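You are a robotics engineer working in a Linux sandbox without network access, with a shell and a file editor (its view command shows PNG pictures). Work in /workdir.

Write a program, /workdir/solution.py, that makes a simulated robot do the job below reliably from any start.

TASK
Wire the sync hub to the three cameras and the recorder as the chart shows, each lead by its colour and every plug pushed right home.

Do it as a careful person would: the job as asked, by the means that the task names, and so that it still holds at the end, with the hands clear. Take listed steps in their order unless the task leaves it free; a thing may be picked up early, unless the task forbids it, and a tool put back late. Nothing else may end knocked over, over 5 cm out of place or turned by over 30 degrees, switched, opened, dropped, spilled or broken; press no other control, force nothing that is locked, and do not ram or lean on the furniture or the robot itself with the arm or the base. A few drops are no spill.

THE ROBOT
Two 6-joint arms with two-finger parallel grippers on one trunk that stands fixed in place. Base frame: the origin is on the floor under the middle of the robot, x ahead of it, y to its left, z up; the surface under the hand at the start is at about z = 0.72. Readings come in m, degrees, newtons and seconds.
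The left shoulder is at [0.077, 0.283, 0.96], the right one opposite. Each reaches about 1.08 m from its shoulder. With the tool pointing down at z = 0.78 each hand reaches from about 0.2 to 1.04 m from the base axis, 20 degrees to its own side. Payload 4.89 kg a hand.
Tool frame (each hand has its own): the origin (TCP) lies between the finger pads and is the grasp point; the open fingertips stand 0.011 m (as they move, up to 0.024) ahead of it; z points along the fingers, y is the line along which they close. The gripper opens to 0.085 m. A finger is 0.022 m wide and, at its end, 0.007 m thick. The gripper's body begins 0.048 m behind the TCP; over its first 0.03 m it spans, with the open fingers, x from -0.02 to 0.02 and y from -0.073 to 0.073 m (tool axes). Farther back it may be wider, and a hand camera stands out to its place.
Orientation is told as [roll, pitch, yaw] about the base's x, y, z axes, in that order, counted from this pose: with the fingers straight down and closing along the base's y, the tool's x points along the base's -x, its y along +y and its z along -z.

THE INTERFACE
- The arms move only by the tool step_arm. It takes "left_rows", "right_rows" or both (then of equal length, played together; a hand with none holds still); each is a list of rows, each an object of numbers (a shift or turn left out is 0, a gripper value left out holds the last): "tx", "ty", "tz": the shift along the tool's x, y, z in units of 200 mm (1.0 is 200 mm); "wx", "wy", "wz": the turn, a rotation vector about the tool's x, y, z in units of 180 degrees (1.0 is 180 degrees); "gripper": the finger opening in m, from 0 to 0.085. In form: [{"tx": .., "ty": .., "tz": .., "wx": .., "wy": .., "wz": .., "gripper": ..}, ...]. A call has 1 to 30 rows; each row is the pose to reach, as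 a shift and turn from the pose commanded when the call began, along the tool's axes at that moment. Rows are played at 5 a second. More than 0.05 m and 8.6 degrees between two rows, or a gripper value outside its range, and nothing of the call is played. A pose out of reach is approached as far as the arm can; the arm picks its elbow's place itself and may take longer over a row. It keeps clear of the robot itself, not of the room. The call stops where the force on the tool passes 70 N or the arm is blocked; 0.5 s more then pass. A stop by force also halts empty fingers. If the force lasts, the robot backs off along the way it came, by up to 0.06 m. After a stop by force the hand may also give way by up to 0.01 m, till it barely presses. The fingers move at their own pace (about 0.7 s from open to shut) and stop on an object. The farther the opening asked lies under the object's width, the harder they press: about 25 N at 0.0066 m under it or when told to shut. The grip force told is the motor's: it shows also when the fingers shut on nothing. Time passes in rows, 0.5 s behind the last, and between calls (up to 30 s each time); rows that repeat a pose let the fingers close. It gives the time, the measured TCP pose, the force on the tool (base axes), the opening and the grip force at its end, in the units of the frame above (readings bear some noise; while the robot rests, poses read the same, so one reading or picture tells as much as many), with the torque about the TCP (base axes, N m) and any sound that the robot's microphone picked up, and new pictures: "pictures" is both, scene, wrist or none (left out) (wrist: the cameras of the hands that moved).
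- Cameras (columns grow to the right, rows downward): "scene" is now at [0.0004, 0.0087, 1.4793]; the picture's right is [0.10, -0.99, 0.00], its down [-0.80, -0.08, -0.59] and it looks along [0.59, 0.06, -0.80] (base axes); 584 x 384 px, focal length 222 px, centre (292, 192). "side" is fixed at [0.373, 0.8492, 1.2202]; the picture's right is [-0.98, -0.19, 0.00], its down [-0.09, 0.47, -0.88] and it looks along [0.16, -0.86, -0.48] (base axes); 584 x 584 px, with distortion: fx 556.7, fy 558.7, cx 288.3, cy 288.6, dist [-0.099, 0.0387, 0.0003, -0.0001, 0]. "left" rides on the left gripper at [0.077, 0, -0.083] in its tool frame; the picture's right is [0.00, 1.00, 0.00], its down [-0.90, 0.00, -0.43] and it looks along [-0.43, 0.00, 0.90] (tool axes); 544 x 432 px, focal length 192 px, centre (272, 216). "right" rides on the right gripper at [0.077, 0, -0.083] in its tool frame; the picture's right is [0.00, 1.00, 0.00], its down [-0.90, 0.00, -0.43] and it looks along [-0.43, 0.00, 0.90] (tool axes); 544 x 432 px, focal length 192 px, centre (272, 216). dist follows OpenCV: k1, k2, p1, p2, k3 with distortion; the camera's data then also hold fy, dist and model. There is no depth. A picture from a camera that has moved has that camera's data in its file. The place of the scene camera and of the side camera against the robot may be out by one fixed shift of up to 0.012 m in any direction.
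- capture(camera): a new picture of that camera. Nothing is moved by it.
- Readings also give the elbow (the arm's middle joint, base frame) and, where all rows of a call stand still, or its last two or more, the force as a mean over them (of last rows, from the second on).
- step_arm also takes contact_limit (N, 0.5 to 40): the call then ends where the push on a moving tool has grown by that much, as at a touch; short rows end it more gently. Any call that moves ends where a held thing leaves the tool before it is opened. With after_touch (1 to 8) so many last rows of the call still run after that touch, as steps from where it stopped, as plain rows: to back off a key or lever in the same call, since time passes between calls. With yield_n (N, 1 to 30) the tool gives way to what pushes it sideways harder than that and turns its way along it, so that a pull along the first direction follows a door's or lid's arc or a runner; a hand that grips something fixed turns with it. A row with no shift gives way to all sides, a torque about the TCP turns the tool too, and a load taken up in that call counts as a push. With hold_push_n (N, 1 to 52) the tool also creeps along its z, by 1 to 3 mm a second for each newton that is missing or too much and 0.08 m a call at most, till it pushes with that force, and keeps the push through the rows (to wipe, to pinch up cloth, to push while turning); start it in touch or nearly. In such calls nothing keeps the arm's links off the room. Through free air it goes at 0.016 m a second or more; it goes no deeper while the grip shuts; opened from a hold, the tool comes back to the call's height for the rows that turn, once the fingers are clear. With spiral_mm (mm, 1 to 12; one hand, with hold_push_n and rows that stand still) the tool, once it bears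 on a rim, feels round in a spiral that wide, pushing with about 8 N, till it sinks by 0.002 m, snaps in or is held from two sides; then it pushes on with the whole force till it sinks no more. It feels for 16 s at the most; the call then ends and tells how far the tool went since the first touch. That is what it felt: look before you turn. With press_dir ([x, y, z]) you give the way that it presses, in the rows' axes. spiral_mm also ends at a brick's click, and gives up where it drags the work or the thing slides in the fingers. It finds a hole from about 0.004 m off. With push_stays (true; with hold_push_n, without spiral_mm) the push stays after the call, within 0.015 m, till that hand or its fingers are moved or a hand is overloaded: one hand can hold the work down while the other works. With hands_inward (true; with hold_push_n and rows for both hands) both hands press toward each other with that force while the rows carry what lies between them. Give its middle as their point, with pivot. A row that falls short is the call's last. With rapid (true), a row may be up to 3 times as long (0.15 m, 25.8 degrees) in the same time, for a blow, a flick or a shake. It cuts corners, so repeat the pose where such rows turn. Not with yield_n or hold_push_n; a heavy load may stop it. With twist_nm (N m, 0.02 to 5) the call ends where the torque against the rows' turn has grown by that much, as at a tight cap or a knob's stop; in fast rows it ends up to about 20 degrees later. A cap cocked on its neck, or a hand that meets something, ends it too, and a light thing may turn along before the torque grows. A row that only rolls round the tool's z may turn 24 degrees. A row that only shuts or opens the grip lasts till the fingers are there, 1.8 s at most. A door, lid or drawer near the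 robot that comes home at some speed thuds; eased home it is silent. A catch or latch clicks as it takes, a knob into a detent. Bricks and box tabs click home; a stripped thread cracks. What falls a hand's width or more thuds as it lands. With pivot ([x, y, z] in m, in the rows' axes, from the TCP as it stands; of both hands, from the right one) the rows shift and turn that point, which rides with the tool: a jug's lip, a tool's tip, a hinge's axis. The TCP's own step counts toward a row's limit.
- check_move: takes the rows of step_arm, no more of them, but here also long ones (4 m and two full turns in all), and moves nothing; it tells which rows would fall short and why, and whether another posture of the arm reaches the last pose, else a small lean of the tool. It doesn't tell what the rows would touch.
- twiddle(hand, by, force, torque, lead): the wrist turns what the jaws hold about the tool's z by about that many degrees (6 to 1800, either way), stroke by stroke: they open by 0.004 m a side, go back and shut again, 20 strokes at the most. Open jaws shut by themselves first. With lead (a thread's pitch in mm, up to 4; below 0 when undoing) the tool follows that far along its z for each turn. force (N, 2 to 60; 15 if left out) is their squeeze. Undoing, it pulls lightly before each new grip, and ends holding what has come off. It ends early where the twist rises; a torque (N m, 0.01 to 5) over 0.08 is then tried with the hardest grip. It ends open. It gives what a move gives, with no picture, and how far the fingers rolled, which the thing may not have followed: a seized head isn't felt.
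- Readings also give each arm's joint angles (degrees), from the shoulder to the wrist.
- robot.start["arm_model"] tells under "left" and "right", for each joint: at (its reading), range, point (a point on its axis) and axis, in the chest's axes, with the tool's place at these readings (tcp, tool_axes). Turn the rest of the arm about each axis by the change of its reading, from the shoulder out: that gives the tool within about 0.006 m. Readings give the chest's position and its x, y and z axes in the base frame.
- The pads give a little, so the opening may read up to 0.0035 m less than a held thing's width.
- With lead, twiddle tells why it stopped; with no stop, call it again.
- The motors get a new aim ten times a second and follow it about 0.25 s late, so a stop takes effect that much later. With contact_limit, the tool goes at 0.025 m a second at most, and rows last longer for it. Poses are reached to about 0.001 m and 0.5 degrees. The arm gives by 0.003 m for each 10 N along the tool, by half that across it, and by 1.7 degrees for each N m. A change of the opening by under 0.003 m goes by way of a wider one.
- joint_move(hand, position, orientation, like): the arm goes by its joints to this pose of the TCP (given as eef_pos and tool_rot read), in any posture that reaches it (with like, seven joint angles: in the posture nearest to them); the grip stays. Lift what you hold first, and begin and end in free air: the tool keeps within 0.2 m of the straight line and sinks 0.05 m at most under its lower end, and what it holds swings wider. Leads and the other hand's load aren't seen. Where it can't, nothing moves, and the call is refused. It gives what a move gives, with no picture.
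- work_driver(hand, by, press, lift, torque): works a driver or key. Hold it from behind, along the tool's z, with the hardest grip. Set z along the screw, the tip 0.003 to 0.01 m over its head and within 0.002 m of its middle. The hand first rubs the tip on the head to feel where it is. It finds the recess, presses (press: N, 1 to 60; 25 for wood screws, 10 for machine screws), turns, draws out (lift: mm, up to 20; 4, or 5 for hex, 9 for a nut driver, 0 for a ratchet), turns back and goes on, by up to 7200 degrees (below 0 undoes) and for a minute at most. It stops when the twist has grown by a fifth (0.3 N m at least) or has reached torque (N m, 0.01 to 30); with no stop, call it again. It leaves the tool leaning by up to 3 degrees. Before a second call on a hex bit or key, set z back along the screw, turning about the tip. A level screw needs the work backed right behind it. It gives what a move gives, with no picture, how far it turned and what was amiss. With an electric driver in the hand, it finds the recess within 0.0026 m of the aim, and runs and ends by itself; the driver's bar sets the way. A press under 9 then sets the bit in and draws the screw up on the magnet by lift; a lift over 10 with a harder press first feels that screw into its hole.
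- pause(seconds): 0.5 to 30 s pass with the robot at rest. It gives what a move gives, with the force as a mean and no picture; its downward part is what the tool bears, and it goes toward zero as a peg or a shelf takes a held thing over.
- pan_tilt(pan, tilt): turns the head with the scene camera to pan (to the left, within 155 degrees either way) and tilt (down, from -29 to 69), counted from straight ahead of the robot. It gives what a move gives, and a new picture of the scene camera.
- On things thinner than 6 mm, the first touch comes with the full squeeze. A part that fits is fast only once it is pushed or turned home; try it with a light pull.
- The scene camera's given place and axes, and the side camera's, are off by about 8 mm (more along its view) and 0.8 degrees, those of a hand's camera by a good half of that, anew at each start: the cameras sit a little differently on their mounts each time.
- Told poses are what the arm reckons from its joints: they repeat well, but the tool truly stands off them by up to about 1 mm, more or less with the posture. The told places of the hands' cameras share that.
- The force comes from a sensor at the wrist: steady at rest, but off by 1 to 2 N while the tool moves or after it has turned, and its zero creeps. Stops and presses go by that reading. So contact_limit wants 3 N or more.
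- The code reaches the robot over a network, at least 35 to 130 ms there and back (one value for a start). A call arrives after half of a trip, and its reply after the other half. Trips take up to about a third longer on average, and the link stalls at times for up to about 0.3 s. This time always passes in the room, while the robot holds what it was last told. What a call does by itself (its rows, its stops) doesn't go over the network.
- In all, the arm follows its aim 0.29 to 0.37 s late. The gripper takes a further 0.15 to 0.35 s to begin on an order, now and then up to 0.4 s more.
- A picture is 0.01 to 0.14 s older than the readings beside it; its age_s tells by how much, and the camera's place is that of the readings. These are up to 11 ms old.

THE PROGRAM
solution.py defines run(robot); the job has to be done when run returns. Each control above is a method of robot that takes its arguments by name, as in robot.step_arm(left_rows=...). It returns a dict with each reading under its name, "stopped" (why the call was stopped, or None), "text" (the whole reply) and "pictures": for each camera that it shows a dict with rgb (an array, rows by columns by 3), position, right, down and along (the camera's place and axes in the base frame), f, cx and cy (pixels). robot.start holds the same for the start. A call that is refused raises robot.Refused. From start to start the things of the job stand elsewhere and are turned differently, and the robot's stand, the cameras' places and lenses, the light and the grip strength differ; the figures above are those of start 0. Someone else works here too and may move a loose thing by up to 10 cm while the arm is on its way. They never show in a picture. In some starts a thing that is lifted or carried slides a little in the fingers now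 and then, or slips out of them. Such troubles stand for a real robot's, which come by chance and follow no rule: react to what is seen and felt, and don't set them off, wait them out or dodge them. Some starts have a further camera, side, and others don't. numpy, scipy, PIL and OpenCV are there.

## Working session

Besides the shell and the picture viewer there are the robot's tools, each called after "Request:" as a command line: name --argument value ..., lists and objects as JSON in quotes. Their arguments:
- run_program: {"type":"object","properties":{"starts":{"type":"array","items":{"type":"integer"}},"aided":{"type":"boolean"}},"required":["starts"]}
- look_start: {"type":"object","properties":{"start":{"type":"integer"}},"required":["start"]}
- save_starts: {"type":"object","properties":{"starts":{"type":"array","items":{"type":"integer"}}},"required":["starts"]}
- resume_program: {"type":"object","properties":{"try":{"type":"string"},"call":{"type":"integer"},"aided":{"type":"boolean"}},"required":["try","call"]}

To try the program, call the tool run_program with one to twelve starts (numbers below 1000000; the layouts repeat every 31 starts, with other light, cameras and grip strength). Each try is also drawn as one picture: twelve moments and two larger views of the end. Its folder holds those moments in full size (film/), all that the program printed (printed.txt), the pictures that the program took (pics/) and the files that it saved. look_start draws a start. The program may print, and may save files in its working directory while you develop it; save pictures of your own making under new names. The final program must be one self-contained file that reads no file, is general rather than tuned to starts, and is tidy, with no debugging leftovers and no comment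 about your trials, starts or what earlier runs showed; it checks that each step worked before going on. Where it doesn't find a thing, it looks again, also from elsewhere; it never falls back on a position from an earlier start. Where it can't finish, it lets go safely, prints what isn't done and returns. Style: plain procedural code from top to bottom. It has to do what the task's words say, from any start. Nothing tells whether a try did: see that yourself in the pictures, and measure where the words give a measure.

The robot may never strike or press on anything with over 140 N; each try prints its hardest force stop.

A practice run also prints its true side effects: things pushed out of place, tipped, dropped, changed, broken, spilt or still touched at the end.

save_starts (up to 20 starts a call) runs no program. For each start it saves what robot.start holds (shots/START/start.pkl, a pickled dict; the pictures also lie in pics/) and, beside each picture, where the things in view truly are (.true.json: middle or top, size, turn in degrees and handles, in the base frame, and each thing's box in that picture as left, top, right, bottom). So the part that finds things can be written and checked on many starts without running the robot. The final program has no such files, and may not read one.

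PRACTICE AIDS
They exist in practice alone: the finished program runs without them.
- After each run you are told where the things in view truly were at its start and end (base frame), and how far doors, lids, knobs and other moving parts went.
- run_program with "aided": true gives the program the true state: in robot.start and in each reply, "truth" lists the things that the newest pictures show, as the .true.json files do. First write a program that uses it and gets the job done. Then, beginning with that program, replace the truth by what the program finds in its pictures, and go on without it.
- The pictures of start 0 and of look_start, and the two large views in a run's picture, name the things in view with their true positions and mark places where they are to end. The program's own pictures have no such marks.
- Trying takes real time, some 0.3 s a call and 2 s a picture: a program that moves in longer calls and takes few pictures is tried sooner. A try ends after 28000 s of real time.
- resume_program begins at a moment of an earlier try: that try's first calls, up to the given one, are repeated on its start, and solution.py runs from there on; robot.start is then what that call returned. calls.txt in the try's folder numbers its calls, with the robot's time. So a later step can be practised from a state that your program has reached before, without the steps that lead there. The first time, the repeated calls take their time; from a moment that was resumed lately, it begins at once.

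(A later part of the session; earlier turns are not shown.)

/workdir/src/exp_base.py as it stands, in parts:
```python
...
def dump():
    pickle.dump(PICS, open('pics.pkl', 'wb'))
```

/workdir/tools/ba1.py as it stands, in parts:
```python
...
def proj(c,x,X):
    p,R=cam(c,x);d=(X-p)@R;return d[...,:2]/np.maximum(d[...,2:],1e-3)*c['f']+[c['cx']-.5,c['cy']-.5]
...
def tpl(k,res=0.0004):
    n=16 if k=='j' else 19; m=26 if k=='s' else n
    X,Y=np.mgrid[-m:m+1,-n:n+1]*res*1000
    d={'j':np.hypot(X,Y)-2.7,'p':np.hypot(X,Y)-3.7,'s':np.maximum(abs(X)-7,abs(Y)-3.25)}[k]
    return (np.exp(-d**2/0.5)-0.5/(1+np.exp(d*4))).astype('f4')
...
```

View /workdir/v/a.png

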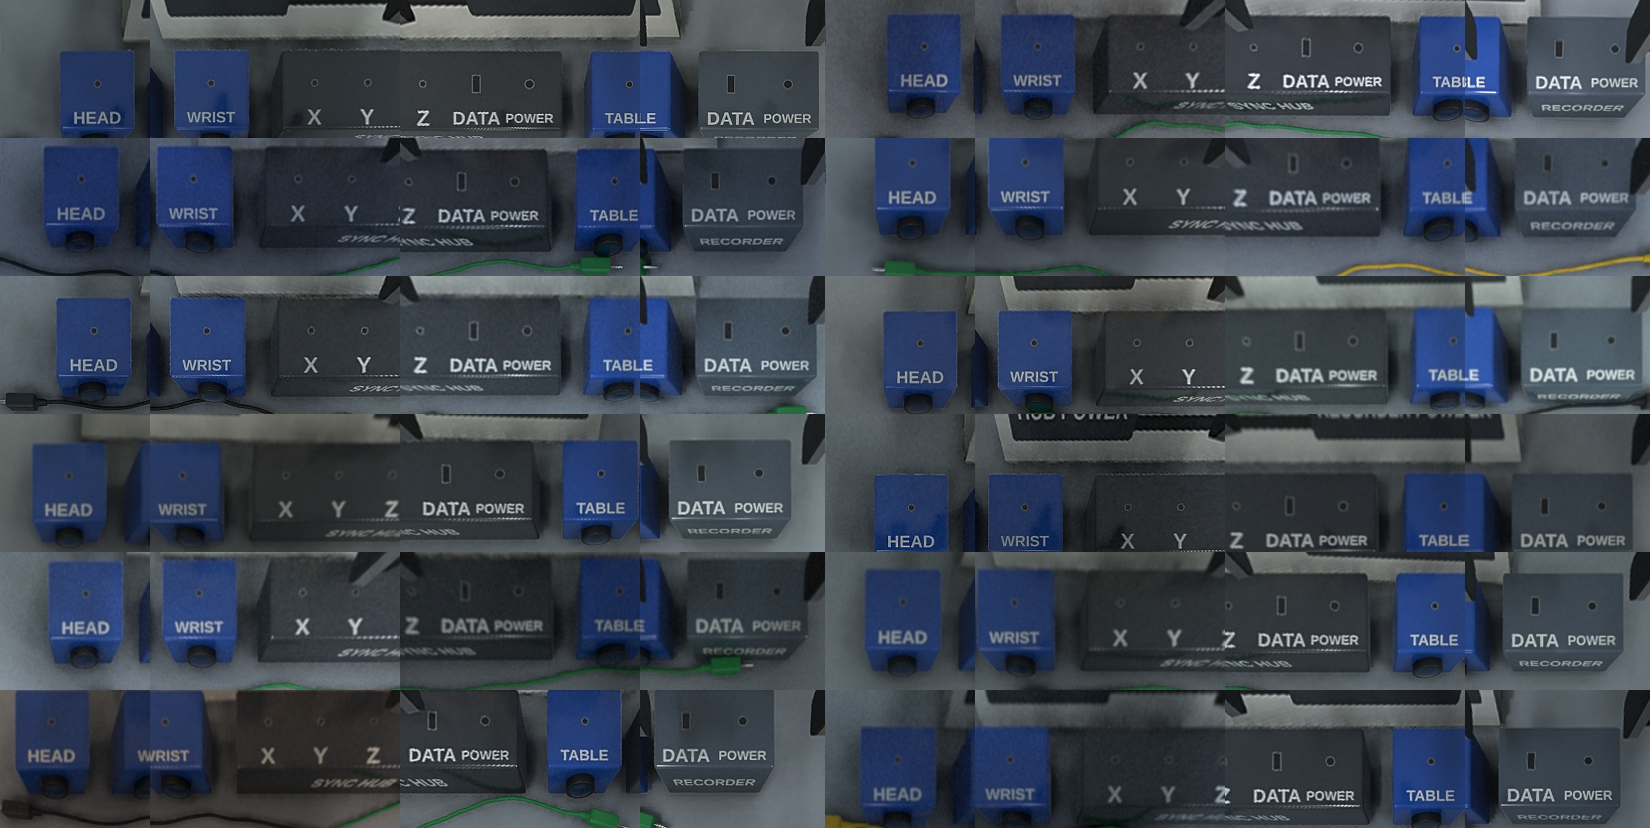

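```bash
cd /workdir; cat > tools/ba2.py <<'E'
import sys;sys.path.insert(0,'tools')
from ba1 import *
from scipy.ndimage import map_coordinates
C=pickle.load(open('v/cal.pkl','rb'));ST=(0,1,3,5,7,14,16,17,18,20,27,30)
res=0.0004;OBS={};G={};ROW={}
for s in ST:
    A=pickle.load(open(f'runs/006_start{s}/pics.pkl','rb'));o=C[s,'o']
    X,Y=np.meshgrid(o[0]+np.arange(-0.05,0.05,res),o[1]+np.arange(-0.35,0.32,res),indexing='ij')
    for h in('left','right'):
        P=[p for p in A if p['cam']==h];x=C[s,h];N=[]
        gs=[cv2.cvtColor(p['rgb'],cv2.COLOR_RGB2GRAY) for p in P];G[s,h]=gs[1].astype('f4')
        grip=cv2.dilate((np.max(gs,0)<60).astype('u1'),np.ones((15,15)))
        for p,g in list(zip(P,gs))[2:]:
            W=np.dstack([X,Y,X*0+0.7625]);uv=proj(p,x,W).astype('f4');im=cv2.remap(g.astype('f4'),uv,None,cv2.INTER_CUBIC)
            ok=(cv2.remap(1-grip,uv,None,0)>0)&(np.linalg.norm(W-p['position'],axis=2)<0.24)&(abs(uv[...,0]-272)<255)
            m={}
            for k in 'jsp':
                t=tpl(k);r=cv2.matchTemplate(im,t,cv2.TM_CCOEFF_NORMED);a,b=t.shape[0]//2,t.shape[1]//2
                m[k]=np.pad(r,((a,a),(b,b)))*ok
            N.append((p,m))
        tot=0
        for p,m in N:
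            for v,k in zip(V,K): tot=tot+np.roll(cv2.dilate(np.maximum(m[k],0)**3,np.ones((5,5))),-int(round(v/res)),1)
        tot[:,abs(Y[0]-o[1])>0.035]=0
        i,j=np.unravel_index(cv2.GaussianBlur(tot,(0,0),2).argmax(),tot.shape);ROW[s,h]=np.array([X[i,j],Y[i,j]]);ob=[]
        for p,m in N:
            for n,(v,k) in enumerate(zip(V,K)):
                jj=j+int(round(v/res));w=m[k][i-7:i+8,jj-7:jj+8]
                if w.max()>0.45 and (w!=0).all():
                    ww=np.maximum(w-0.7*w.max(),0);q=np.array([(ww*Z[i-7:i+8,jj-7:jj+8]).sum()/ww.sum() for Z in(X,Y)]+[0.7625])
                    ob.append((p['position'],np.c_[p['right'],p['down'],p['along']],n,proj(p,x,q),w.max()))
        OBS[s,h]=[np.array(a) for a in zip(*ob)]
print([len(o[2]) for o in OBS.values()])
p=P[1];r=p['read'];R=Rot.from_euler('xyz',r['right_tool_rot'],degrees=True).as_matrix()@np.diag([-1,1,-1])
print(1000*R.T@(p['position']-r['right_eef_pos']),1000*R.T@p['along'])
pickle.dump((OBS,G,ROW),open('v/obs.pkl','wb'))
E
python3 tools/ba2.py
cat > tools/ba3.py <<'E'
import sys;sys.path.insert(0,'tools')
from ba1 import *
from scipy.ndimage import map_coordinates,gaussian_filter
C=pickle.load(open('v/cal.pkl','rb'));OBS,G,ROW=pickle.load(open('v/obs.pkl','rb'));KEYS=list(OBS)
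a=np.radians(25.45);R0=np.array([[0,1,0],[-np.cos(a),0,-np.sin(a)],[-np.sin(a),0,np.cos(a)]]).T;P0=np.array([0.0775,0,-0.0825])
def pt(x,X):
    d=(X-P0-R0@x[:3])@(R0@Rot.from_rotvec(x[3:]).as_matrix());return d[...,:2]/d[...,2:]*192.3+[271.5,215.5]
def back(u,v,ax,val):
    x=C[0,'right'];d=R0@Rot.from_rotvec(x[3:]).as_matrix()@[((u-1)/3-271.5)/192.3,((v-1)/3+232-215.5)/192.3,1];p=P0+R0@x[:3]
    return p+d*(val-p[ax])/d[ax]
SEG=np.array([[back(*s[:2],*s[4:]),back(*s[2:])] for s in [(1066,85,1100,85,0,.011),(1048,145,1055,102,1,.0426),(1133,355,1055,192,0,-.011),
 (928,498,1000,498,2,-.047),(846,526,914,501,2,-.047),(1008,505,1012,525,2,-.049),(1522,369,1600,441,0,-.01),(1360,325,1425,340,0,-.005),(1178,163,1240,257,0,.008)]])
def segs(S): return np.concatenate([S,S[:,::-1]*[1,-1,1]])
def meas(key,x,S,reach):
    g=gaussian_filter(G[key],0.7);out=[]
    for i,(a,b) in enumerate(pt(x,segs(S))):
        t=(b-a)/np.linalg.norm(b-a);n=np.array([t[1],-t[0]]);o=np.arange(-reach,reach+.01,0.25)
        for q in a+np.linspace(0,1,7)[:,None]*(b-a):
            L=q+o[:,None]*n
            if not((L>1).all() and (L<[542,430]).all()):continue
            d=np.gradient(map_coordinates(g,L.T[::-1],order=3,prefilter=False));k=d.argmax()
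            if d[k]>1 and 0<k<len(o)-1: out.append((i,*(q+n*(o[k]+0.125*(d[k-1]-d[k+1])/(d[k-1]-2*d[k]+d[k+1])))))
    return np.array(out)
def eres(x,S,m):
    e=pt(x,segs(S))[m[:,0].astype(int)];t=e[:,1]-e[:,0];t/=np.linalg.norm(t,axis=1)[:,None];d=m[:,1:]-e[:,0]
    return d[:,0]*t[:,1]-d[:,1]*t[:,0]
def sres(key,x,row,lay,z):
    p,R,n,uv,_=OBS[key];X=np.c_[row[0]+lay[n,0],row[1]+lay[n,1],z+0*n]
    d=(np.einsum('ni,nij->nj',X-p,R)-x[:3])@Rot.from_rotvec(x[3:]).as_matrix()
    return (d[:,:2]/d[:,2:]*192.3+[271.5,215.5]-uv).ravel()
lay=np.c_[V*0,V];z=0.7625;X={}
for k in KEYS:
    r=least_squares(lambda y:sres(k,y[:6],y[6:],lay,z),np.r_[C[k],ROW[k]],loss='cauchy',f_scale=.5);X[k]=r.x
from scipy.sparse import lil_matrix
for it,reach in enumerate((6,3,2)):
    M={k:meas(k,X[k][:6],SEG,reach) for k in KEYS};S0=SEG.copy()
    def un(y): return y[:54].reshape(9,2,3),y[54:74].reshape(10,2),y[74],y[75:].reshape(-1,8)
    def f(y):
        S,lay,z,xs=un(y)
        return np.concatenate([np.r_[eres(x[:6],S,M[k]),0.5*sres(k,x[:6],x[6:],lay,z)] for k,x in zip(KEYS,xs)]+[(S-S0).ravel()*60,lay[4]*1e4])
    y=np.r_[SEG.ravel(),lay.ravel(),z,np.concatenate([X[k] for k in KEYS])]
    for _ in range(8):
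        r=f(y);J=np.array([(f(y+1e-6*e)-r)/1e-6 for e in np.eye(len(y))]).T;w=1/np.sqrt(1+(r/0.4)**2)
        y=y-np.linalg.lstsq(J*w[:,None],r*w,rcond=None)[0]
    SEG,lay,z,xs=un(y);X=dict(zip(KEYS,xs))
print((SEG*1000).reshape(9,6),(lay*1000).T,z)
for k in KEYS:
    x=X[k];r=least_squares(lambda y:eres(y,SEG,M[k]),x[:6],loss='cauchy',f_scale=.4)
    r2=least_squares(lambda y:sres(k,r.x,y[:2],lay,y[2]),np.r_[x[6:],z],loss='cauchy',f_scale=.5)
    print(k,'edge %.2f sock %.2f'%(np.median(abs(r.fun)),np.median(abs(sres(k,x[:6],x[6:],lay,z)))),(r.x-x[:6])[:3]*1000,np.degrees(r.x-x[:6])[3:],x[6:]*1000,(r2.x-np.r_[x[6:],z])*1000)
pickle.dump((X,SEG,lay,z),open('v/joint.pkl','wb'))
E
python3 tools/ba3.py
```

```text
[18, 23, 16, 18, 17, 21, 15, 22, 13, 13, 12, 15, 15, 15, 11, 12, 17, 19, 18, 23, 15, 20, 18, 23]
[ 72.97  -0.16 -75.78] [-429.49    0.68  903.02]
[[  7.86  42.98  13.42   7.65  48.92  14.24]
 [ -4.52  45.08  16.98   5.25  44.8   16.12]
 [-16.38  45.94 -21.87 -16.69  46.     7.16]
 [  9.14   6.83 -45.02   8.32  12.86 -44.04]
 [ 11.43   0.73 -46.51   9.9    5.3  -45.46]
 [ 21.01  17.81 -50.71  20.66  19.62 -50.64]
 [ -5.27  93.82 -31.18  -1.38  89.63 -33.09]
 [  6.98  73.32 -33.82   9.09  76.17 -37.27]
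 [  3.18  59.78  -4.21   2.28  60.68 -20.36]] [[  -0.25   -0.09   -0.09   -0.     -0.      0.      0.02    0.18    0.27    0.19]
 [ 260.13  170.09   86.06   42.98    0.    -42.96  -85.86 -166.87 -246.86 -292.91]] 0.7616743609143617
(0, 'left') edge 0.12 sock 0.13 [ 0.34 -0.2   0.07] [-0.13 -0.13  0.06] [717.52  49.86] [-0.09 -0.02  0.4 ]
(0, 'right') edge 0.19 sock 0.29 [-1.23 -0.06  0.02] [-0.05  0.52 -0.17] [716.5  51.1] [-0.75  0.3   1.08]
(1, 'left') edge 0.12 sock 0.12 [-0.12  0.07 -0.  ] [ 0.05  0.04 -0.02] [717.63  49.88] [ 0.03  0.09 -0.21]
(1, 'right') edge 0.22 sock 0.27 [-0.99 -0.23  0.14] [-0.07  0.41 -0.02] [716.2   49.16] [ 0.46  0.65 -0.78]
(3, 'left') edge 0.14 sock 0.12 [-0.02  0.32 -0.16] [0.18 0.02 0.04] [767.44  -0.99] [-0.33  0.13  0.13]
(3, 'right') edge 0.20 sock 0.20 [ 0.51  0.16 -0.01] [ 0.12 -0.22  0.07] [766.27  -1.84] [ 0.32 -0.19 -0.69]
(5, 'left') edge 0.20 sock 0.12 [ 0.16  0.13 -0.05] [ 0.08 -0.06  0.02] [716.59  50.52] [-0.14 -0.08 -0.01]
(5, 'right') edge 0.11 sock 0.11 [ 0.12  0.15 -0.06] [ 0.08 -0.05  0.  ] [716.53  50.87] [-0.14 -0.1   0.01]
(7, 'left') edge 0.10 sock 0.15 [ 0.59 -0.25  0.07] [-0.15 -0.24  0.07] [ 867.2  -300.26] [-0.47 -0.24  0.87]
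(7, 'right') edge 0.17 sock 0.19 [0.19 0.02 0.01] [ 0.02 -0.07  0.04] [ 866.21 -299.66] [-0.26 -0.06  0.26]
(14, 'left') edge 0.15 sock 0.26 [-1.11 -0.14  0.13] [-0.04  0.44 -0.18] [717.11  50.27] [ 0.76  0.53 -0.92]
(14, 'right') edge 0.22 sock 0.26 [-0.19 -0.26  0.03] [-0.18  0.09 -0.02] [718.33  50.37] [0.04 0.2  0.5 ]
(16, 'left') edge 0.10 sock 0.17 [-0.11  0.11 -0.04] [ 0.08  0.04 -0.01] [ 866.68 -300.89] [ 0.2  -0.04 -0.51]
(16, 'right') edge 0.09 sock 0.19 [ 0.31 -0.13  0.11] [-0.08 -0.11  0.04] [ 866.54 -301.19] [ 0.4  -0.06 -0.41]
(17, 'left') edge 0.33 sock 0.76 [ 0.09 -0.31  0.06] [-0.2  -0.04  0.01] [772.07  48.41] [-1.66  0.24  2.69]
(17, 'right') edge 0.10 sock 0.12 [ 0.23  0.15 -0.04] [ 0.08 -0.09  0.03] [767.    49.08] [ 0.05 -0.2  -0.22]
(18, 'left') edge 0.12 sock 0.16 [-0.28 -0.06  0.04] [-0.03  0.13 -0.02] [766.62  -1.03] [ 0.3   0.04 -0.3 ]
(18, 'right') edge 0.13 sock 0.14 [-0.29  0.01 -0.02] [ 0.02  0.11 -0.04] [766.65  -0.99] [ 0.15  0.13 -0.33]
(20, 'left') edge 0.12 sock 0.08 [ 0.68 -0.09  0.  ] [-0.04 -0.27  0.09] [766.11  98.91] [-0.35 -0.04  0.4 ]
(20, 'right') edge 0.10 sock 0.16 [-0.    0.04  0.  ] [0.03 0.   0.  ] [765.79  99.58] [ 0.09  0.07 -0.28]
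(27, 'left') edge 0.16 sock 0.15 [-0.23 -0.06  0.01] [-0.06  0.09 -0.03] [ 817.43 -149.41] [-0.17  0.17  0.56]
(27, 'right') edge 0.16 sock 0.17 [-0.72 -0.75  0.26] [-0.43  0.28 -0.07] [ 817.24 -148.41] [0.55 0.37 0.38]
(30, 'left') edge 0.18 sock 0.13 [-0.83 -0.25 -0.  ] [-0.11  0.31 -0.12] [767.3   99.97] [ 0.5   0.19 -0.41]
(30, 'right') edge 0.20 sock 0.17 [ 5.85  2.35 -1.3 ] [ 1.65 -1.76  0.68] [766.68 100.73] [-0.99  0.3  -2.19]
```

```bash
cd /workdir; python3 - <<'E'
import pickle,numpy as np
from scipy.spatial.transform import Rotation as Rot
np.set_printoptions(precision=1,suppress=True)
for s in (0,1,3,5,14,17,30):
    d=pickle.load(open(f'shots/{s}/start.pkl','rb'))
    for h in('left','right'):
        p=d['pictures'][h];R=Rot.from_euler('xyz',d[h+'_tool_rot'],degrees=True).as_matrix()@np.diag([-1,1,-1])
        print(s,1000*R.T@(p['position']-d[h+'_eef_pos']),1000*R.T@p['along'],end=' ')
    print()
E
python3 - <<'E'
s=open('/workdir/tools/ba3.py').read()
s=s.replace("def pt(x,X):","""OFF={}
for s,h in KEYS:
    d=pickle.load(open(f'shots/{s}/start.pkl','rb'));p=d['pictures'][h];R=Rot.from_euler('xyz',d[h+'_tool_rot'],degrees=True).as_matrix()@np.diag([-1,1,-1])
    OFF[s,h]=np.r_[R0.T@(R.T@(p['position']-d[h+'_eef_pos'])-P0),Rot.from_matrix(R0.T@R.T@np.c_[p['right'],p['down'],p['along']]).as_rotvec()]
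def pt(x,X):""").replace("meas(k,X[k][:6],","meas(k,X[k][:6]+OFF[k],").replace("eres(x[:6],S,M[k])","eres(x[:6]+OFF[k],S,M[k])").replace("eres(y,SEG,M[k])","eres(y+OFF[k],SEG,M[k])").replace("x=C[0,'right'];","x=C[0,'right']+OFF[0,'right'];")
open('/workdir/tools/ba3.py','w').write(s)
E
python3 tools/ba3.py
```

```text
0 [ 77.3  -0.2 -82.5] [-429.4   -0.4  903.1] 0 [ 77.6   0.4 -82.4] [-429.6    0.1  903. ] 
1 [ 76.   -0.2 -82.6] [-429.4    0.5  903.1] 1 [ 76.1  -0.8 -82.3] [-430.4    1.6  902.6] 
3 [ 76.6  -0.9 -82.3] [-430.7   -0.4  902.5] 3 [ 77.   -0.7 -82.3] [-429.5   -0.3  903.1] 
5 [ 76.9   0.7 -82.5] [-430.    -2.3  902.8] 5 [ 76.7   0.7 -82.6] [-429.7   -3.3  903. ] 
14 [ 76.1  -0.3 -82.4] [-429.1    0.5  903.3] 14 [ 76.3  -0.5 -82.6] [-429.3    0.7  903.1] 
17 [ 76.1   0.2 -82.7] [-429.     0.3  903.4] 17 [ 75.9  -0.6 -82.5] [-428.7    1.6  903.5] 
30 [ 76.   -0.3 -82.5] [-429.8   -0.5  902.9] 30 [ 73.   -0.7 -75.4] [-430.9    0.1  902.4] 
[[  7.98  42.78  12.23   7.26  48.49  13.72]
 [ -3.65  43.86  14.34   6.04  43.77  13.92]
 [-13.68  44.21 -21.7  -13.51  44.09   7.34]
 [ 18.37  11.05 -48.99  16.64  16.34 -47.98]
 [ -4.49   3.92 -40.7   -1.77   5.1  -41.61]
 [ 14.97  13.2  -46.98  20.98  14.01 -46.8 ]
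 [  2.34  86.4  -13.99   6.58  80.16 -29.98]
 [  5.08  74.47 -34.14   3.95  75.95 -32.99]
 [  5.11  57.61  -4.13   5.11  57.76 -20.38]] [[  -0.23   -0.13   -0.24   -0.1     0.      0.05   -0.01    0.06    0.08    0.  ]
 [ 260.16  170.12   86.07   43.04   -0.    -43.    -85.97 -166.98 -246.91 -292.95]] 0.7617433780859957
(0, 'left') edge 0.10 sock 0.26 [ 0.16 -0.26  0.11] [-0.16 -0.06  0.03] [717.77  50.07] [-0.06  0.06  0.48]
(0, 'right') edge 0.15 sock 0.27 [ 0.34 -0.21  0.04] [-0.16 -0.14  0.07] [717.36  50.78] [-0.32 -0.09  1.  ]
(1, 'left') edge 0.09 sock 0.28 [ 0.01  0.21 -0.06] [ 0.14 -0.01 -0.01] [717.42  50.  ] [ 0.09  0.05 -0.57]
(1, 'right') edge 0.17 sock 0.37 [ 0.42  0.14 -0.  ] [ 0.09 -0.13  0.12] [716.23  49.67] [ 0.56 -0.06 -0.95]
(3, 'left') edge 0.16 sock 0.17 [ 0.16  0.14 -0.12] [ 0.08 -0.05  0.05] [767.64  -0.22] [-0.22 -0.    0.25]
(3, 'right') edge 0.12 sock 0.12 [ 0.07 -0.15  0.05] [-0.11 -0.02  0.02] [767.39  -0.26] [0.14 0.01 0.1 ]
(5, 'left') edge 0.20 sock 0.13 [ 0.33  0.16 -0.03] [ 0.11 -0.12  0.07] [716.02  50.17] [-0.19 -0.07 -0.08]
(5, 'right') edge 0.12 sock 0.15 [-0.26  0.09 -0.02] [ 0.05  0.09 -0.06] [716.68  50.9 ] [ 0.13  0.09 -0.29]
(7, 'left') edge 0.12 sock 0.18 [ 0.53  0.   -0.  ] [-0.01 -0.22  0.07] [ 867.09 -300.59] [-0.31 -0.23  0.33]
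(7, 'right') edge 0.17 sock 0.18 [ 0.06 -0.59  0.32] [-0.36 -0.04 -0.03] [ 866.89 -299.9 ] [0.32 0.21 0.43]
(14, 'left') edge 0.24 sock 0.50 [ 0.31  0.16 -0.01] [ 0.11 -0.11  0.08] [715.33  50.84] [ 0.19 -0.18 -0.72]
(14, 'right') edge 0.16 sock 0.09 [0.43 0.02 0.08] [-0.03 -0.17  0.1 ] [717.    50.37] [ 0.11 -0.17  0.01]
(16, 'left') edge 0.09 sock 0.22 [-0.34  0.08  0.  ] [ 0.05  0.14 -0.03] [ 866.81 -300.7 ] [ 0.43  0.05 -0.66]
(16, 'right') edge 0.07 sock 0.19 [-0.    0.3  -0.12] [0.16 0.01 0.02] [ 865.97 -300.38] [ 0.35  0.17 -0.63]
(17, 'left') edge 0.07 sock 0.25 [-0.19 -0.3   0.11] [-0.17  0.07 -0.03] [768.5  49.5] [-0.33  0.03  0.79]
(17, 'right') edge 0.13 sock 0.13 [-0.01  0.09 -0.03] [0.05 0.01 0.01] [766.88  49.48] [ 0.22 -0.03 -0.37]
(18, 'left') edge 0.15 sock 0.24 [ 0.62  0.79 -0.4 ] [ 0.46 -0.24  0.12] [766.4   -0.47] [-0.29 -0.44 -0.69]
(18, 'right') edge 0.13 sock 0.19 [ 0.38 -0.06  0.01] [-0.04 -0.13  0.1 ] [766.7    0.29] [ 0.03 -0.04 -0.13]
(20, 'left') edge 0.13 sock 0.17 [ 0.14 -0.13  0.05] [-0.08 -0.06  0.02] [766.9   99.59] [-0.05  0.04  0.21]
(20, 'right') edge 0.09 sock 0.16 [ 0.23 -0.58  0.29] [-0.35 -0.1   0.04] [766.53 100.05] [ 0.38 -0.01  0.31]
(27, 'left') edge 0.15 sock 0.34 [-0.01 -0.72  0.31] [-0.41 -0.01 -0.04] [ 817.41 -150.64] [ 0.14 -0.06  0.81]
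(27, 'right') edge 0.13 sock 0.11 [ 0.67  0.34 -0.11] [ 0.17 -0.27  0.1 ] [ 816.98 -149.09] [-0.15 -0.38  0.01]
(30, 'left') edge 0.16 sock 0.26 [-0.58  0.77 -0.39] [ 0.46  0.22 -0.1 ] [766.8  100.36] [-0.16  0.16 -0.84]
(30, 'right') edge 0.10 sock 0.18 [-0.19  0.18 -0.09] [ 0.1   0.07 -0.03] [766.44 100.28] [-0.17  0.07 -0.01]
```

```bash
cd /workdir
python3 - <<'E'
import pickle,numpy as np
from scipy.spatial.transform import Rotation as Rot
np.set_printoptions(precision=2,suppress=True,linewidth=200)
for s,h in ((1,'left'),(17,'right'),(30,'right')):
    A=[]
    for p in pickle.load(open(f'runs/006_start{s}/pics.pkl','rb')):
        if p['cam']!=h: continue
        d=p['read'];R=Rot.from_euler('xyz',d[h+'_tool_rot'],degrees=True).as_matrix()@np.diag([-1,1,-1])
        A.append(np.r_[1000*R.T@(p['position']-d[h+'_eef_pos']),1000*R.T@p['along'],1000*(p['position']-d[h+'_eef_pos']-R@[.077,0,-.0825])])
    print(np.array(A).T[[0,1,2,3,4,6,7,8]])
E
```

```text
[[  76.     75.97   76.43   76.1    76.57   76.1    76.39   76.3 ]
 [  -0.3    -0.18   -0.46    0.24   -0.29    0.3    -0.58    0.26]
 [ -82.7   -82.66  -82.53  -82.09  -82.19  -82.49  -82.63  -82.26]
 [-429.5  -429.42 -430.21 -430.02 -429.16 -428.72 -429.97 -430.35]
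 [   0.6     0.77    1.35   -0.32    0.89    0.09    1.31    0.53]
 [   1.      1.04    0.56    1.01    0.47    0.7     0.81    0.77]
 [  -0.3    -0.18   -0.47   -0.02   -0.38   -0.62   -0.15   -0.01]
 [   0.2    -0.02    0.08   -0.16   -0.01    0.16    0.23    0.14]]
[[  75.85   76.07   76.27   76.65   76.66   76.91   75.84   76.77]
 [  -0.8    -0.25   -0.18   -0.77   -0.78   -0.77   -0.01   -0.67]
 [ -82.43  -82.64  -82.51  -82.07  -82.11  -82.43  -82.39  -82.64]
 [-429.83 -429.84 -429.64 -430.09 -429.13 -429.09 -429.04 -429.99]
 [   2.02   -0.14   -0.26    0.71    0.18    1.01   -0.24    1.46]
 [   1.14    0.93    0.72    0.63    0.62    0.72    0.93    0.35]
 [  -0.81   -0.26   -0.19   -0.64   -0.69   -0.3    -0.69   -0.59]
 [  -0.07   -0.02    0.07   -0.33   -0.12   -0.06    0.1     0.24]]
[[  72.93   72.97   72.98   73.36   73.63   73.72   73.14   73.51]
 [  -0.87   -0.16   -0.32   -0.76   -0.53   -0.73   -0.29   -0.4 ]
 [ -75.77  -75.78  -75.75  -75.72  -75.43  -76.    -75.6   -75.78]
 [-429.98 -429.49 -429.47 -430.13 -430.38 -430.45 -429.38 -430.56]
 [  -0.15    0.68   -1.34   -0.59   -1.58   -1.31   -1.31   -1.06]
 [   4.06    2.77    4.59    5.31    6.78    2.8     3.93    6.13]
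 [  -0.87   -0.17   -0.24    0.63    0.71    3.43   -3.09    1.83]
 [  -6.73   -7.33   -6.37   -5.59   -3.89   -5.82   -6.13   -4.06]]
```

```bash
cd /workdir
cat > src/p1_base.py <<'E'
"""Wires the sync hub to the three cameras and the recorder.

The leads lie flat and the sockets face up. Each plug is therefore gripped with the
hand leaning far over its lead, stood upright by pitching the hand the other way,
and pushed into its socket until it snaps.
"""
import itertools

import cv2
import numpy as np
from scipy import ndimage
from scipy.optimize import least_squares
from scipy.spatial.transform import Rotation

# The wiring chart: each lead's left and right socket.
CHART = {
    'white': ('hub data', 'recorder data'),
    'black': ('hub power', 'recorder power'),
    'green': ('wrist camera', 'hub Z'),
    'yellow': ('hub X', 'table camera'),
    'red': ('head camera', 'hub Y'),
}

# The row of devices: each socket's kind and its place to the left of the hub's middle (m).
SOCKETS = {
    'head camera': ('jack', 0.260), 'wrist camera': ('jack', 0.170),
    'hub X': ('jack', 0.086), 'hub Y': ('jack', 0.043), 'hub Z': ('jack', 0.0),
    'hub data': ('slot', -0.043), 'hub power': ('barrel', -0.086),
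    'table camera': ('jack', -0.167),
    'recorder data': ('slot', -0.247), 'recorder power': ('barrel', -0.293),
}
BENCH_Z = 0.72
TOP_Z = BENCH_Z + 0.042

# The plugs (m).
HALF_LENGTH = 0.015
HALF_HEIGHT = 0.0075
WIDTH = {'white': 0.019, 'black': 0.015, 'green': 0.015, 'yellow': 0.015, 'red': 0.015}
PIN_LENGTH = {'white': 0.009, 'black': 0.010, 'green': 0.014, 'yellow': 0.014, 'red': 0.014}

# The robot.
SIDE = {'left': 1, 'right': -1}
OTHER = {'left': 'right', 'right': 'left'}
FINGERS_DOWN = np.diag([-1.0, 1.0, -1.0])
OPEN = 0.085
TIP = 0.0243
FINGER_HALF_WIDTH = 0.011
CAMERA_PLACE = np.array([0.077, 0.0, -0.0825])
CAMERA_AXES = np.array([[0.0, 1.0, 0.0], [-0.903, 0.0, -0.4297], [-0.4297, 0.0, 0.903]]).T
UP = np.array([0.0, 0.0, 1.0])


# ---------------------------------------------------------------- moving
# A stance is [x, y, z, yaw, pitch] of a tool, in m and degrees.

def tool_axes(yaw, pitch):
    return Rotation.from_euler('ZY', [yaw, pitch], degrees=True).as_matrix() @ FINGERS_DOWN


def stance(point, yaw, pitch, tool_point=(0.0, 0.0, 0.0)):
    """The stance that puts a point of the tool at a point of the room."""
    return np.r_[point - tool_axes(yaw, pitch) @ tool_point, yaw, pitch]


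def shifted(base, shift):
    return base + np.r_[shift, 0.0, 0.0]


def wrap(angle):
    return (angle + 180.0) % 360.0 - 180.0


def heading(angle):
    return np.array([np.cos(np.radians(angle)), np.sin(np.radians(angle)), 0.0])


def bearing(vector):
    return np.degrees(np.arctan2(vector[1], vector[0]))


def tool_pose(job, hand):
    turn = Rotation.from_euler('xyz', job['read'][hand + '_tool_rot'], degrees=True)
    return np.array(job['read'][hand + '_eef_pos'], float), turn.as_matrix() @ FINGERS_DOWN


def present_stance(job, hand):
    _, pitch, yaw = job['read'][hand + '_tool_rot']
    return np.r_[job['read'][hand + '_eef_pos'], yaw, pitch]


def reach_margin(hand, goal):
    """How far (m) the arm is from being stretched out or folded up; below 0 it can't get there."""
    along = tool_axes(*goal[3:])[:, 2]
    wrist = goal[:3] - 0.242 * along - [0.06, 0.42 * SIDE[hand], 0.96]
    radius = max(np.hypot(*wrist[:2]), 0.134)
    swing = bearing(wrist) + SIDE[hand] * np.degrees(np.arcsin(0.134 / radius))
    if abs(goal[3] - swing) > 155:
        return -1.0
    link = np.cross(heading(swing + 90), along)
    forearm_end = wrist + 0.1 * link / np.linalg.norm(link)
    span = np.hypot(forearm_end @ heading(swing), forearm_end[2])
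    return min(0.805 - span, span - 0.18)


def path_through(start, goals, step):
    path = []
    for goal in goals:
        change = goal - start
        count = int(np.ceil(max(np.linalg.norm(change[:3]) / step, np.hypot(*change[3:]) / 7.5, 1)))
        path += [start + change * (i + 1) / count for i in range(count)]
        start = goal
    return path


def make_row(shift, turn=(0.0, 0.0, 0.0)):
    values = np.r_[np.asarray(shift) / 0.2, np.asarray(turn) / 180.0]
    return dict(zip(('tx', 'ty', 'tz', 'wx', 'wy', 'wz'), values.tolist()))


def rows_along(job, hand, path, grip):
    """Rows that follow a path; they trail it a little where a step would be too long."""
    place, axes = tool_pose(job, hand)
    shift, turn = np.zeros(3), Rotation.identity()
    rows = []
    for goal in path:
        step = axes.T @ (goal[:3] - place) - shift
        shift = shift + step * min(1.0, 0.049 / (np.linalg.norm(step) + 1e-9))
        step = (turn.inv() * Rotation.from_matrix(axes.T @ tool_axes(*goal[3:]))).as_rotvec(degrees=True)
        turn = turn * Rotation.from_rotvec(step * min(1.0, 8.4 / (np.linalg.norm(step) + 1e-9)), degrees=True)
        rows.append(make_row(shift, turn.as_rotvec(degrees=True)))
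        if grip is not None:
            rows[-1]['gripper'] = float(grip)
    return rows


def play(job, rows, **options):
    job['read'] = job['robot'].step_arm(**{hand + '_rows': r for hand, r in rows.items()}, **options)
    job['heard'] += ' ' + str(job['read'].get('heard') or '')
    return not job['read']['stopped']


def move_hands(job, goals, grips, step=0.04, **options):
    """Takes each hand through its list of stances. False if the move was stopped."""
    paths = {hand: path_through(present_stance(job, hand), goals[hand], step) for hand in goals}
    count = max(map(len, paths.values()))
    for part in np.array_split(np.arange(count), int(np.ceil(count / 22))):
        rows = {hand: rows_along(job, hand, [path[min(i, len(path) - 1)] for i in part], grips.get(hand))
                for hand, path in paths.items()}
        if not play(job, rows, **options):
            return False
    return True


def move(job, hand, *goals, grip=None, **options):
    return move_hands(job, {hand: goals}, {hand: grip}, **options)


def set_grip(job, hand, opening):
    play(job, {hand: [{'gripper': float(opening)}]})
    return job['read'][hand + '_grip_width']


E
cat > src/p2_row.py <<'E'
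# ---------------------------------------------------------------- cameras

# Straight edges of the open gripper's outline, on its +y half (tool frame, mm).
GRIPPER_EDGES = np.array([
    [[11.0, 43.0, 11.0], [11.0, 48.0, 11.0]],
]) / 1000


def take_view(job, camera):
    """A picture with its camera's place; for a hand camera, by its calibrated mount."""
    picture = job['robot'].capture(camera=camera)['pictures'][camera]
    view = {'camera': camera, 'rgb': np.asarray(picture['rgb']), 'f': picture['f'],
            'centre': np.array([picture['cx'], picture['cy']]) - 0.5,
            'place': np.array(picture['position']),
            'axes': np.c_[picture['right'], picture['down'], picture['along']]}
    if camera in job['mounts']:
        place, axes = tool_pose(job, camera)
        mount = job['mounts'][camera]
        view.update(place=place + axes @ mount['place'], axes=axes @ mount['axes'])
    return view


def project(view, points):
    local = (points - view['place']) @ view['axes']
    return local[..., :2] / np.maximum(local[..., 2:], 1e-3) * view['f'] + view['centre']


def point_at_height(view, pixel, z):
    ray = view['axes'] @ np.r_[(pixel - view['centre']) / view['f'], 1.0]
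    return view['place'] + ray * (z - view['place'][2]) / ray[2]


def sample(image, pixels):
    return ndimage.map_coordinates(image, [pixels[..., 1], pixels[..., 0]], order=1, mode='nearest')


def grey(view):
    return cv2.cvtColor(view['rgb'], cv2.COLOR_RGB2GRAY).astype(np.float32)


def gripper_outline(view, error):
    """The mount for a mounting error, and there the outline's pixels with their outward normals."""
    mount = dict(view, place=CAMERA_PLACE + CAMERA_AXES @ error[:3],
                 axes=CAMERA_AXES @ Rotation.from_rotvec(error[3:]).as_matrix())
    ends = project(mount, np.concatenate([GRIPPER_EDGES, GRIPPER_EDGES[:, ::-1] * [1, -1, 1]]))
    span = ends[:, 1] - ends[:, 0]
    pixels = ends[:, :1] + np.linspace(0, 1, 7)[:, None] * span[:, None]
    normals = span[:, ::-1] * [1, -1] / np.linalg.norm(span, axis=1, keepdims=True)
    return mount, pixels.reshape(-1, 2), np.repeat(normals, 7, axis=0)


def fit_mount(views):
    """Where a hand camera truly sits on its tool, from the outline of the dark, open gripper."""
    view = views[0]
    image = np.max([grey(v) for v in views], axis=0)
    image = np.minimum(image, np.percentile(image[:len(image) // 2], 20))
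    soft = cv2.GaussianBlur(np.log(image + 10), (0, 0), 2.0)

    def contrast(shift):
        _, pixels, normals = gripper_outline(view, np.r_[shift, 0, 0, 0])
        return np.sum(sample(soft, pixels + 3 * normals) - sample(soft, pixels - 3 * normals))

    across = np.arange(-0.016, 0.017, 0.002)
    error = np.r_[max(itertools.product(across, across, np.arange(-0.024, 0.025, 0.003)), key=contrast), 0, 0, 0]
    sharp = cv2.GaussianBlur(image, (0, 0), 0.7)
    for reach in (6, 3, 2):
        _, pixels, normals = gripper_outline(view, error)
        steps = np.arange(-reach, reach + 0.1, 0.25)
        lines = pixels[:, None] + steps[:, None] * normals[:, None]
        rise = sample(sharp, lines + 0.5 * normals[:, None]) - sample(sharp, lines - 0.5 * normals[:, None])
        peak = np.maximum(rise - 0.7 * rise.max(axis=1, keepdims=True), 1e-9)
        edges = pixels + normals * (peak @ steps / peak.sum(axis=1))[:, None]
        seen = (rise.max(axis=1) > 4) & np.all((lines > 1) & (lines < np.array(image.shape[::-1]) - 2), axis=(1, 2))

        def misfit(trial):
            _, pixels, normals = gripper_outline(view, trial)
            return np.r_[np.sum((edges - pixels) * normals, axis=1)[seen], 100 * trial[3:]]

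        fit = least_squares(misfit, error, loss='soft_l1', f_scale=0.4, x_scale=0.001)
        error = fit.x
    if np.sum(np.abs(fit.fun) < 0.8) < 0.5 * len(edges):
        return None
    return gripper_outline(view, error)[0]


# ---------------------------------------------------------------- the row of devices
# Row coordinates: behind the line of sockets, left of the hub's middle, height over the floor.

def from_row(row, back, left, z):
    back, left, z = (a[..., None] for a in np.broadcast_arrays(back, left, z))
    return row['origin'] + back * heading(row['yaw']) + left * heading(row['yaw'] + 90) + z * UP


def to_row(row, points):
    return (points - row['origin']) @ np.c_[heading(row['yaw']), heading(row['yaw'] + 90), UP]


def row_through(points, lefts):
    """The row that has the given points at the given places along it, and their misfits."""
    along = (lefts - lefts.mean()) @ (points - points.mean(axis=0))
    yaw = wrap(bearing(along) - 90)
    origins = (points - np.outer(lefts, heading(yaw + 90))) * [1, 1, 0]
    return {'origin': origins.mean(axis=0), 'yaw': yaw}, np.linalg.norm(origins - origins.mean(axis=0), axis=1)


def rough_row(view):
    """The row of devices, from its three blue cameras."""
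    red, green, blue = cv2.split(cv2.GaussianBlur(view['rgb'], (0, 0), 0.8).astype(np.float32) + 4)
    lefts = np.array([left for name, (_, left) in SOCKETS.items() if 'camera' in name])
    best, least = None, 0.02
    for ratio in (1.3, 1.45, 1.6):
        mask = (blue > ratio * green) & (blue > ratio ** 2 * red) & (blue > 35)
        mask = cv2.morphologyEx(mask.astype(np.uint8), cv2.MORPH_CLOSE, np.ones((3, 1)))
        _, _, stats, middles = cv2.connectedComponentsWithStats(mask)
        points = []
        for area, middle in zip(stats[1:, cv2.CC_STAT_AREA], middles[1:]):
            point = point_at_height(view, middle, TOP_Z - 0.007)
            if 0.035 < np.sqrt(area) * np.linalg.norm(point - view['place']) / view['f'] < 0.1:
                points.append(point)
        for three in itertools.permutations(points, 3):
            row, misfits = row_through(np.array(three), lefts)
            if abs(row['yaw']) < 35 and misfits.max() < least:
                best, least = row, misfits.max()
    return best


def socket_template(kind, cell):
    """A socket from above: a light rim round a dark hole."""
    x, y = np.meshgrid(*(np.arange(-n, n + 1) * cell * 1000 for n in
                         {'jack': (13, 13), 'barrel': (15, 15), 'slot': (21, 15)}[kind]), indexing='ij')
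    outside = {'jack': np.hypot(x, y) - 2.7, 'barrel': np.hypot(x, y) - 3.7,
               'slot': np.maximum(abs(x) - 7, abs(y) - 3.25)}[kind]
    return (np.exp(-outside ** 2 / 0.5) - 0.5 / (1 + np.exp(4 * outside))).astype(np.float32)


def exact_row(row, views):
    """The row of devices, from the sockets in close views."""
    cell = 0.0005
    backs, lefts = np.arange(-0.05, 0.05, cell), np.arange(-0.36, 0.33, cell)
    grid = from_row(row, backs[:, None], lefts, TOP_Z)
    matches = {kind: np.zeros(grid.shape[:2], np.float32) for kind, _ in SOCKETS.values()}
    for view in views:
        pixels = project(view, grid).astype(np.float32)
        image = cv2.remap(grey(view), pixels, None, cv2.INTER_CUBIC)
        usable = np.all(abs(pixels - view['centre']) < view['centre'] - 15, axis=2)
        usable &= np.linalg.norm(grid - view['place'], axis=2) < 0.22
        for kind in matches:
            template = socket_template(kind, cell)
            match = np.pad(cv2.matchTemplate(image, template, cv2.TM_CCOEFF_NORMED),
                           [(n // 2, n // 2) for n in template.shape])
            matches[kind] += usable * np.maximum(match, 0) ** 4
    spread = {kind: cv2.GaussianBlur(np.minimum(m, 0.2), (0, 0), 2) for kind, m in matches.items()}
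    trials = []
    for slant in np.radians(np.arange(-3, 3.1, 0.25)):
        offsets = [np.round(np.array([-slant * left, left]) / cell).astype(int) for _, left in SOCKETS.values()]
        votes = sum(np.roll(spread[kind], -offset, (0, 1)) for (kind, _), offset in zip(SOCKETS.values(), offsets))
        votes *= abs(lefts) < 0.05
        trials.append((votes.max(), np.unravel_index(votes.argmax(), votes.shape) + np.array(offsets)))
    found = []
    for (kind, left), (i, j) in zip(SOCKETS.values(), max(trials, key=lambda trial: trial[0])[1]):
        window = np.s_[max(i - 5, 0):max(i + 6, 0), j - 5:j + 6]
        match = matches[kind][window]
        if match.size and match.max() > 0.04:
            weights = np.maximum(match - 0.3 * match.max(), 0)
            found.append((np.tensordot(weights, grid[window], 2) / weights.sum(), left))
    if len(found) < 7:
        return None
    row, misfits = row_through(*map(np.array, zip(*found)))
    return row if np.median(misfits) < 0.0012 else None


E
cat > tools/ba4.py <<'E'
# refit gripper edges with camera = tool pose * mount, depths held near their physical values
import sys;sys.path.insert(0,'tools')
s=open('tools/ba3.py').read()
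s=s.replace("(S-S0).ravel()*60","(S-SI).ravel()*900").replace("def segs(S)","SI=SEG.copy()\ndef segs(S)").replace("enumerate((6,3,2))","enumerate((8,4,2,2))").replace("range(8):","range(4):")
s=s[:s.index("for k in KEYS:\n    x=X[k];r=")]
s=s.replace("def pt(x,X):","""for s,h in KEYS:
    A=[]
    for p in pickle.load(open(f'runs/006_start{s}/pics.pkl','rb')):
        if p['cam']!=h: continue
        d=p['read'];R=Rot.from_euler('xyz',d[h+'_tool_rot'],degrees=True).as_matrix()@np.diag([-1,1,-1])
        m=(OBS[s,h][0]==p['position']).all(1);OBS[s,h][0][m]=d[h+'_eef_pos']+R@P0;OBS[s,h][1][m]=R@R0
    C[s,h]=C[s,h]+OFF[s,h];OFF[s,h]=np.zeros(6)
def pt(x,X):""").replace("y[74],y[75:]","0.762,y[75:]")
exec(s)
for k in KEYS: print(np.median(abs(eres(X[k][:6],SEG,M[k]))).round(2),(X[k][6:]*1000+[8,25])%50-25,end=' ')
pickle.dump((X,SEG,P0,R0),open('v/joint.pkl','wb'))
t=open('src/p2_row.py').read();a=t.index('GRIPPER_EDGES = np.array([\n')+27;b=t.index(']) / 1000')
open('src/p2_row.py','w').write(t[:a]+''.join('    %s,\n'%(np.round(e*1000,1).tolist()) for e in SEG)+t[b:])
E
python3 tools/ba4.py
cat > tools/t_row.py <<'E'
import pickle,time
exec(open('src/p1_base.py').read()+open('src/p2_row.py').read())
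np.set_printoptions(precision=2,suppress=True,linewidth=170)
X,SEG,P0,R0=pickle.load(open('v/joint.pkl','rb'))
class Rb:
    def capture(s,camera): return {'pictures':{camera:s.p}}
def tv(job,p): job['robot'].p=p;job['read']=p['read'];return take_view(job,p['cam'])
for s in (0,1,3,5,7,14,16,17,18,20,27,30):
    A=pickle.load(open(f'runs/006_start{s}/pics.pkl','rb'));job={'robot':Rb(),'mounts':{}};o=[];t=time.time()
    row=rough_row(tv(job,A[0]));vs=[]
    for h in SIDE:
        P=[p for p in A if p['cam']==h];m=fit_mount([tv(job,p) for p in P[:2]]);job['mounts'][h]=m;x=X[s,h]
        q=np.array([0,0,0.05]);o.append(1000*((q-m['place'])@m['axes']-(q-P0-R0@x[:3])@R0@Rotation.from_rotvec(x[3:6]).as_matrix()))
        vs+=[tv(job,p) for p in P[2:4]]
    r=exact_row(row,vs)
    print(s,*o,r and ((r['origin'][:2]*1000+[8,25])%50-25,round(r['yaw'],2)),round(time.time()-t,1))
E
python3 tools/t_row.py
```

```text
[[  8.99  43.25  11.16   9.2   49.3   11.25]
 [ -3.67  42.9   11.9    6.05  43.2   12.49]
 [-11.25  43.14 -21.73 -11.11  43.09   7.36]
 [ 17.04   8.21 -48.34  14.03  14.43 -46.57]
 [ 12.1    1.12 -47.21  12.79   6.96 -46.91]
 [ 17.16  13.69 -49.68  13.96  14.55 -48.5 ]
 [ -1.75  89.14 -24.29   8.13  77.74 -32.66]
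 [  1.47  74.33 -28.84  -5.08  81.41 -24.41]
 [  7.42  56.01  -4.13   6.89  56.53 -20.39]] [[  -0.05   -0.     -0.05   -0.      0.      0.05   -0.03    0.06    0.1     0.05]
 [ 259.95  169.91   85.89   42.93   -0.    -42.99  -85.93 -166.91 -246.84 -292.84]] 0.762
0.11 [0.91 0.38] 0.31 [0.18 0.87] 0.1 [-0.1  0.2] 0.1 [-1.29  0.02] 0.1 [ 0.22 -0.08] 0.08 [ 0.02 -0.29] 0.17 [-0.16  0.5 ] 0.08 [-0.71  0.66] 0.11 [-0.46  0.25] 0.16 [0.02 0.03] 0.17 [-1.44 -0.02] 0.25 [0.49 0.42] 0.06 [-1.07 -0.89] 0.08 [-1.03 -0.07] 0.06 [ 0.8  -0.21] 0.09 [-0.21 -0.24] 0.12 [-0.67 -0.03] 0.16 [0.17 0.29] 0.14 [-0.27 -0.21] 0.1 [-0.21 -0.3 ] 0.13 [ 0.44 -0.65] 0.09 [-0.76  0.27] 0.15 [-0.49  0.21] 0.1 [-0.77  0.4 ] 0 [ 0.07 -1.69 -2.55] [-0.1  -0.46 -0.37] (array([1.77, 0.79]), np.float64(-0.29)) 0.9
1 [-0.91 -0.25 -2.96] [-1.99  1.75 -2.61] None 0.9Traceback (most recent call last):
  File "/workdir/tools/t_row.py", line 13, in <module>
    q=np.array([0,0,0.05]);o.append(1000*((q-m['place'])@m['axes']-(q-P0-R0@x[:3])@R0@Rotation.from_rotvec(x[3:6]).as_matrix()))
                                             ~^^^^^^^^^
TypeError: 'NoneType' object is not subscriptable
```

```bash
cd /workdir; cat > tools/t_edge.py <<'E'
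s=open('tools/t_row.py').read();exec(s[:s.index('for s in (0')])
out=[]
for s,h in ((1,'left'),(3,'left'),(0,'right')):
    A=pickle.load(open(f'runs/006_start{s}/pics.pkl','rb'));job={'robot':Rb(),'mounts':{}}
    P=[tv(job,p) for p in A if p['cam']==h]
    im=cv2.resize((255*(P[1]['rgb'][232:,:,::-1]/255)**.7).astype('u1'),None,fx=2.5,fy=2.5,interpolation=cv2.INTER_CUBIC)
    x=X[s,h][:6].copy();x[:3]+=R0.T@(P0-CAMERA_PLACE)
    _,px,n=gripper_outline(P[0],x)
    for p,q in zip(px,n): a=((p-[0,232]+.5)*2.5);cv2.line(im,a.astype(int),(a+8*q).astype(int),(0,0,255),1)
    out.append(im)
cv2.imwrite('v/a.png',np.vstack(out[:2]))
E
python3 tools/t_edge.py
```

```text
(no output)
```

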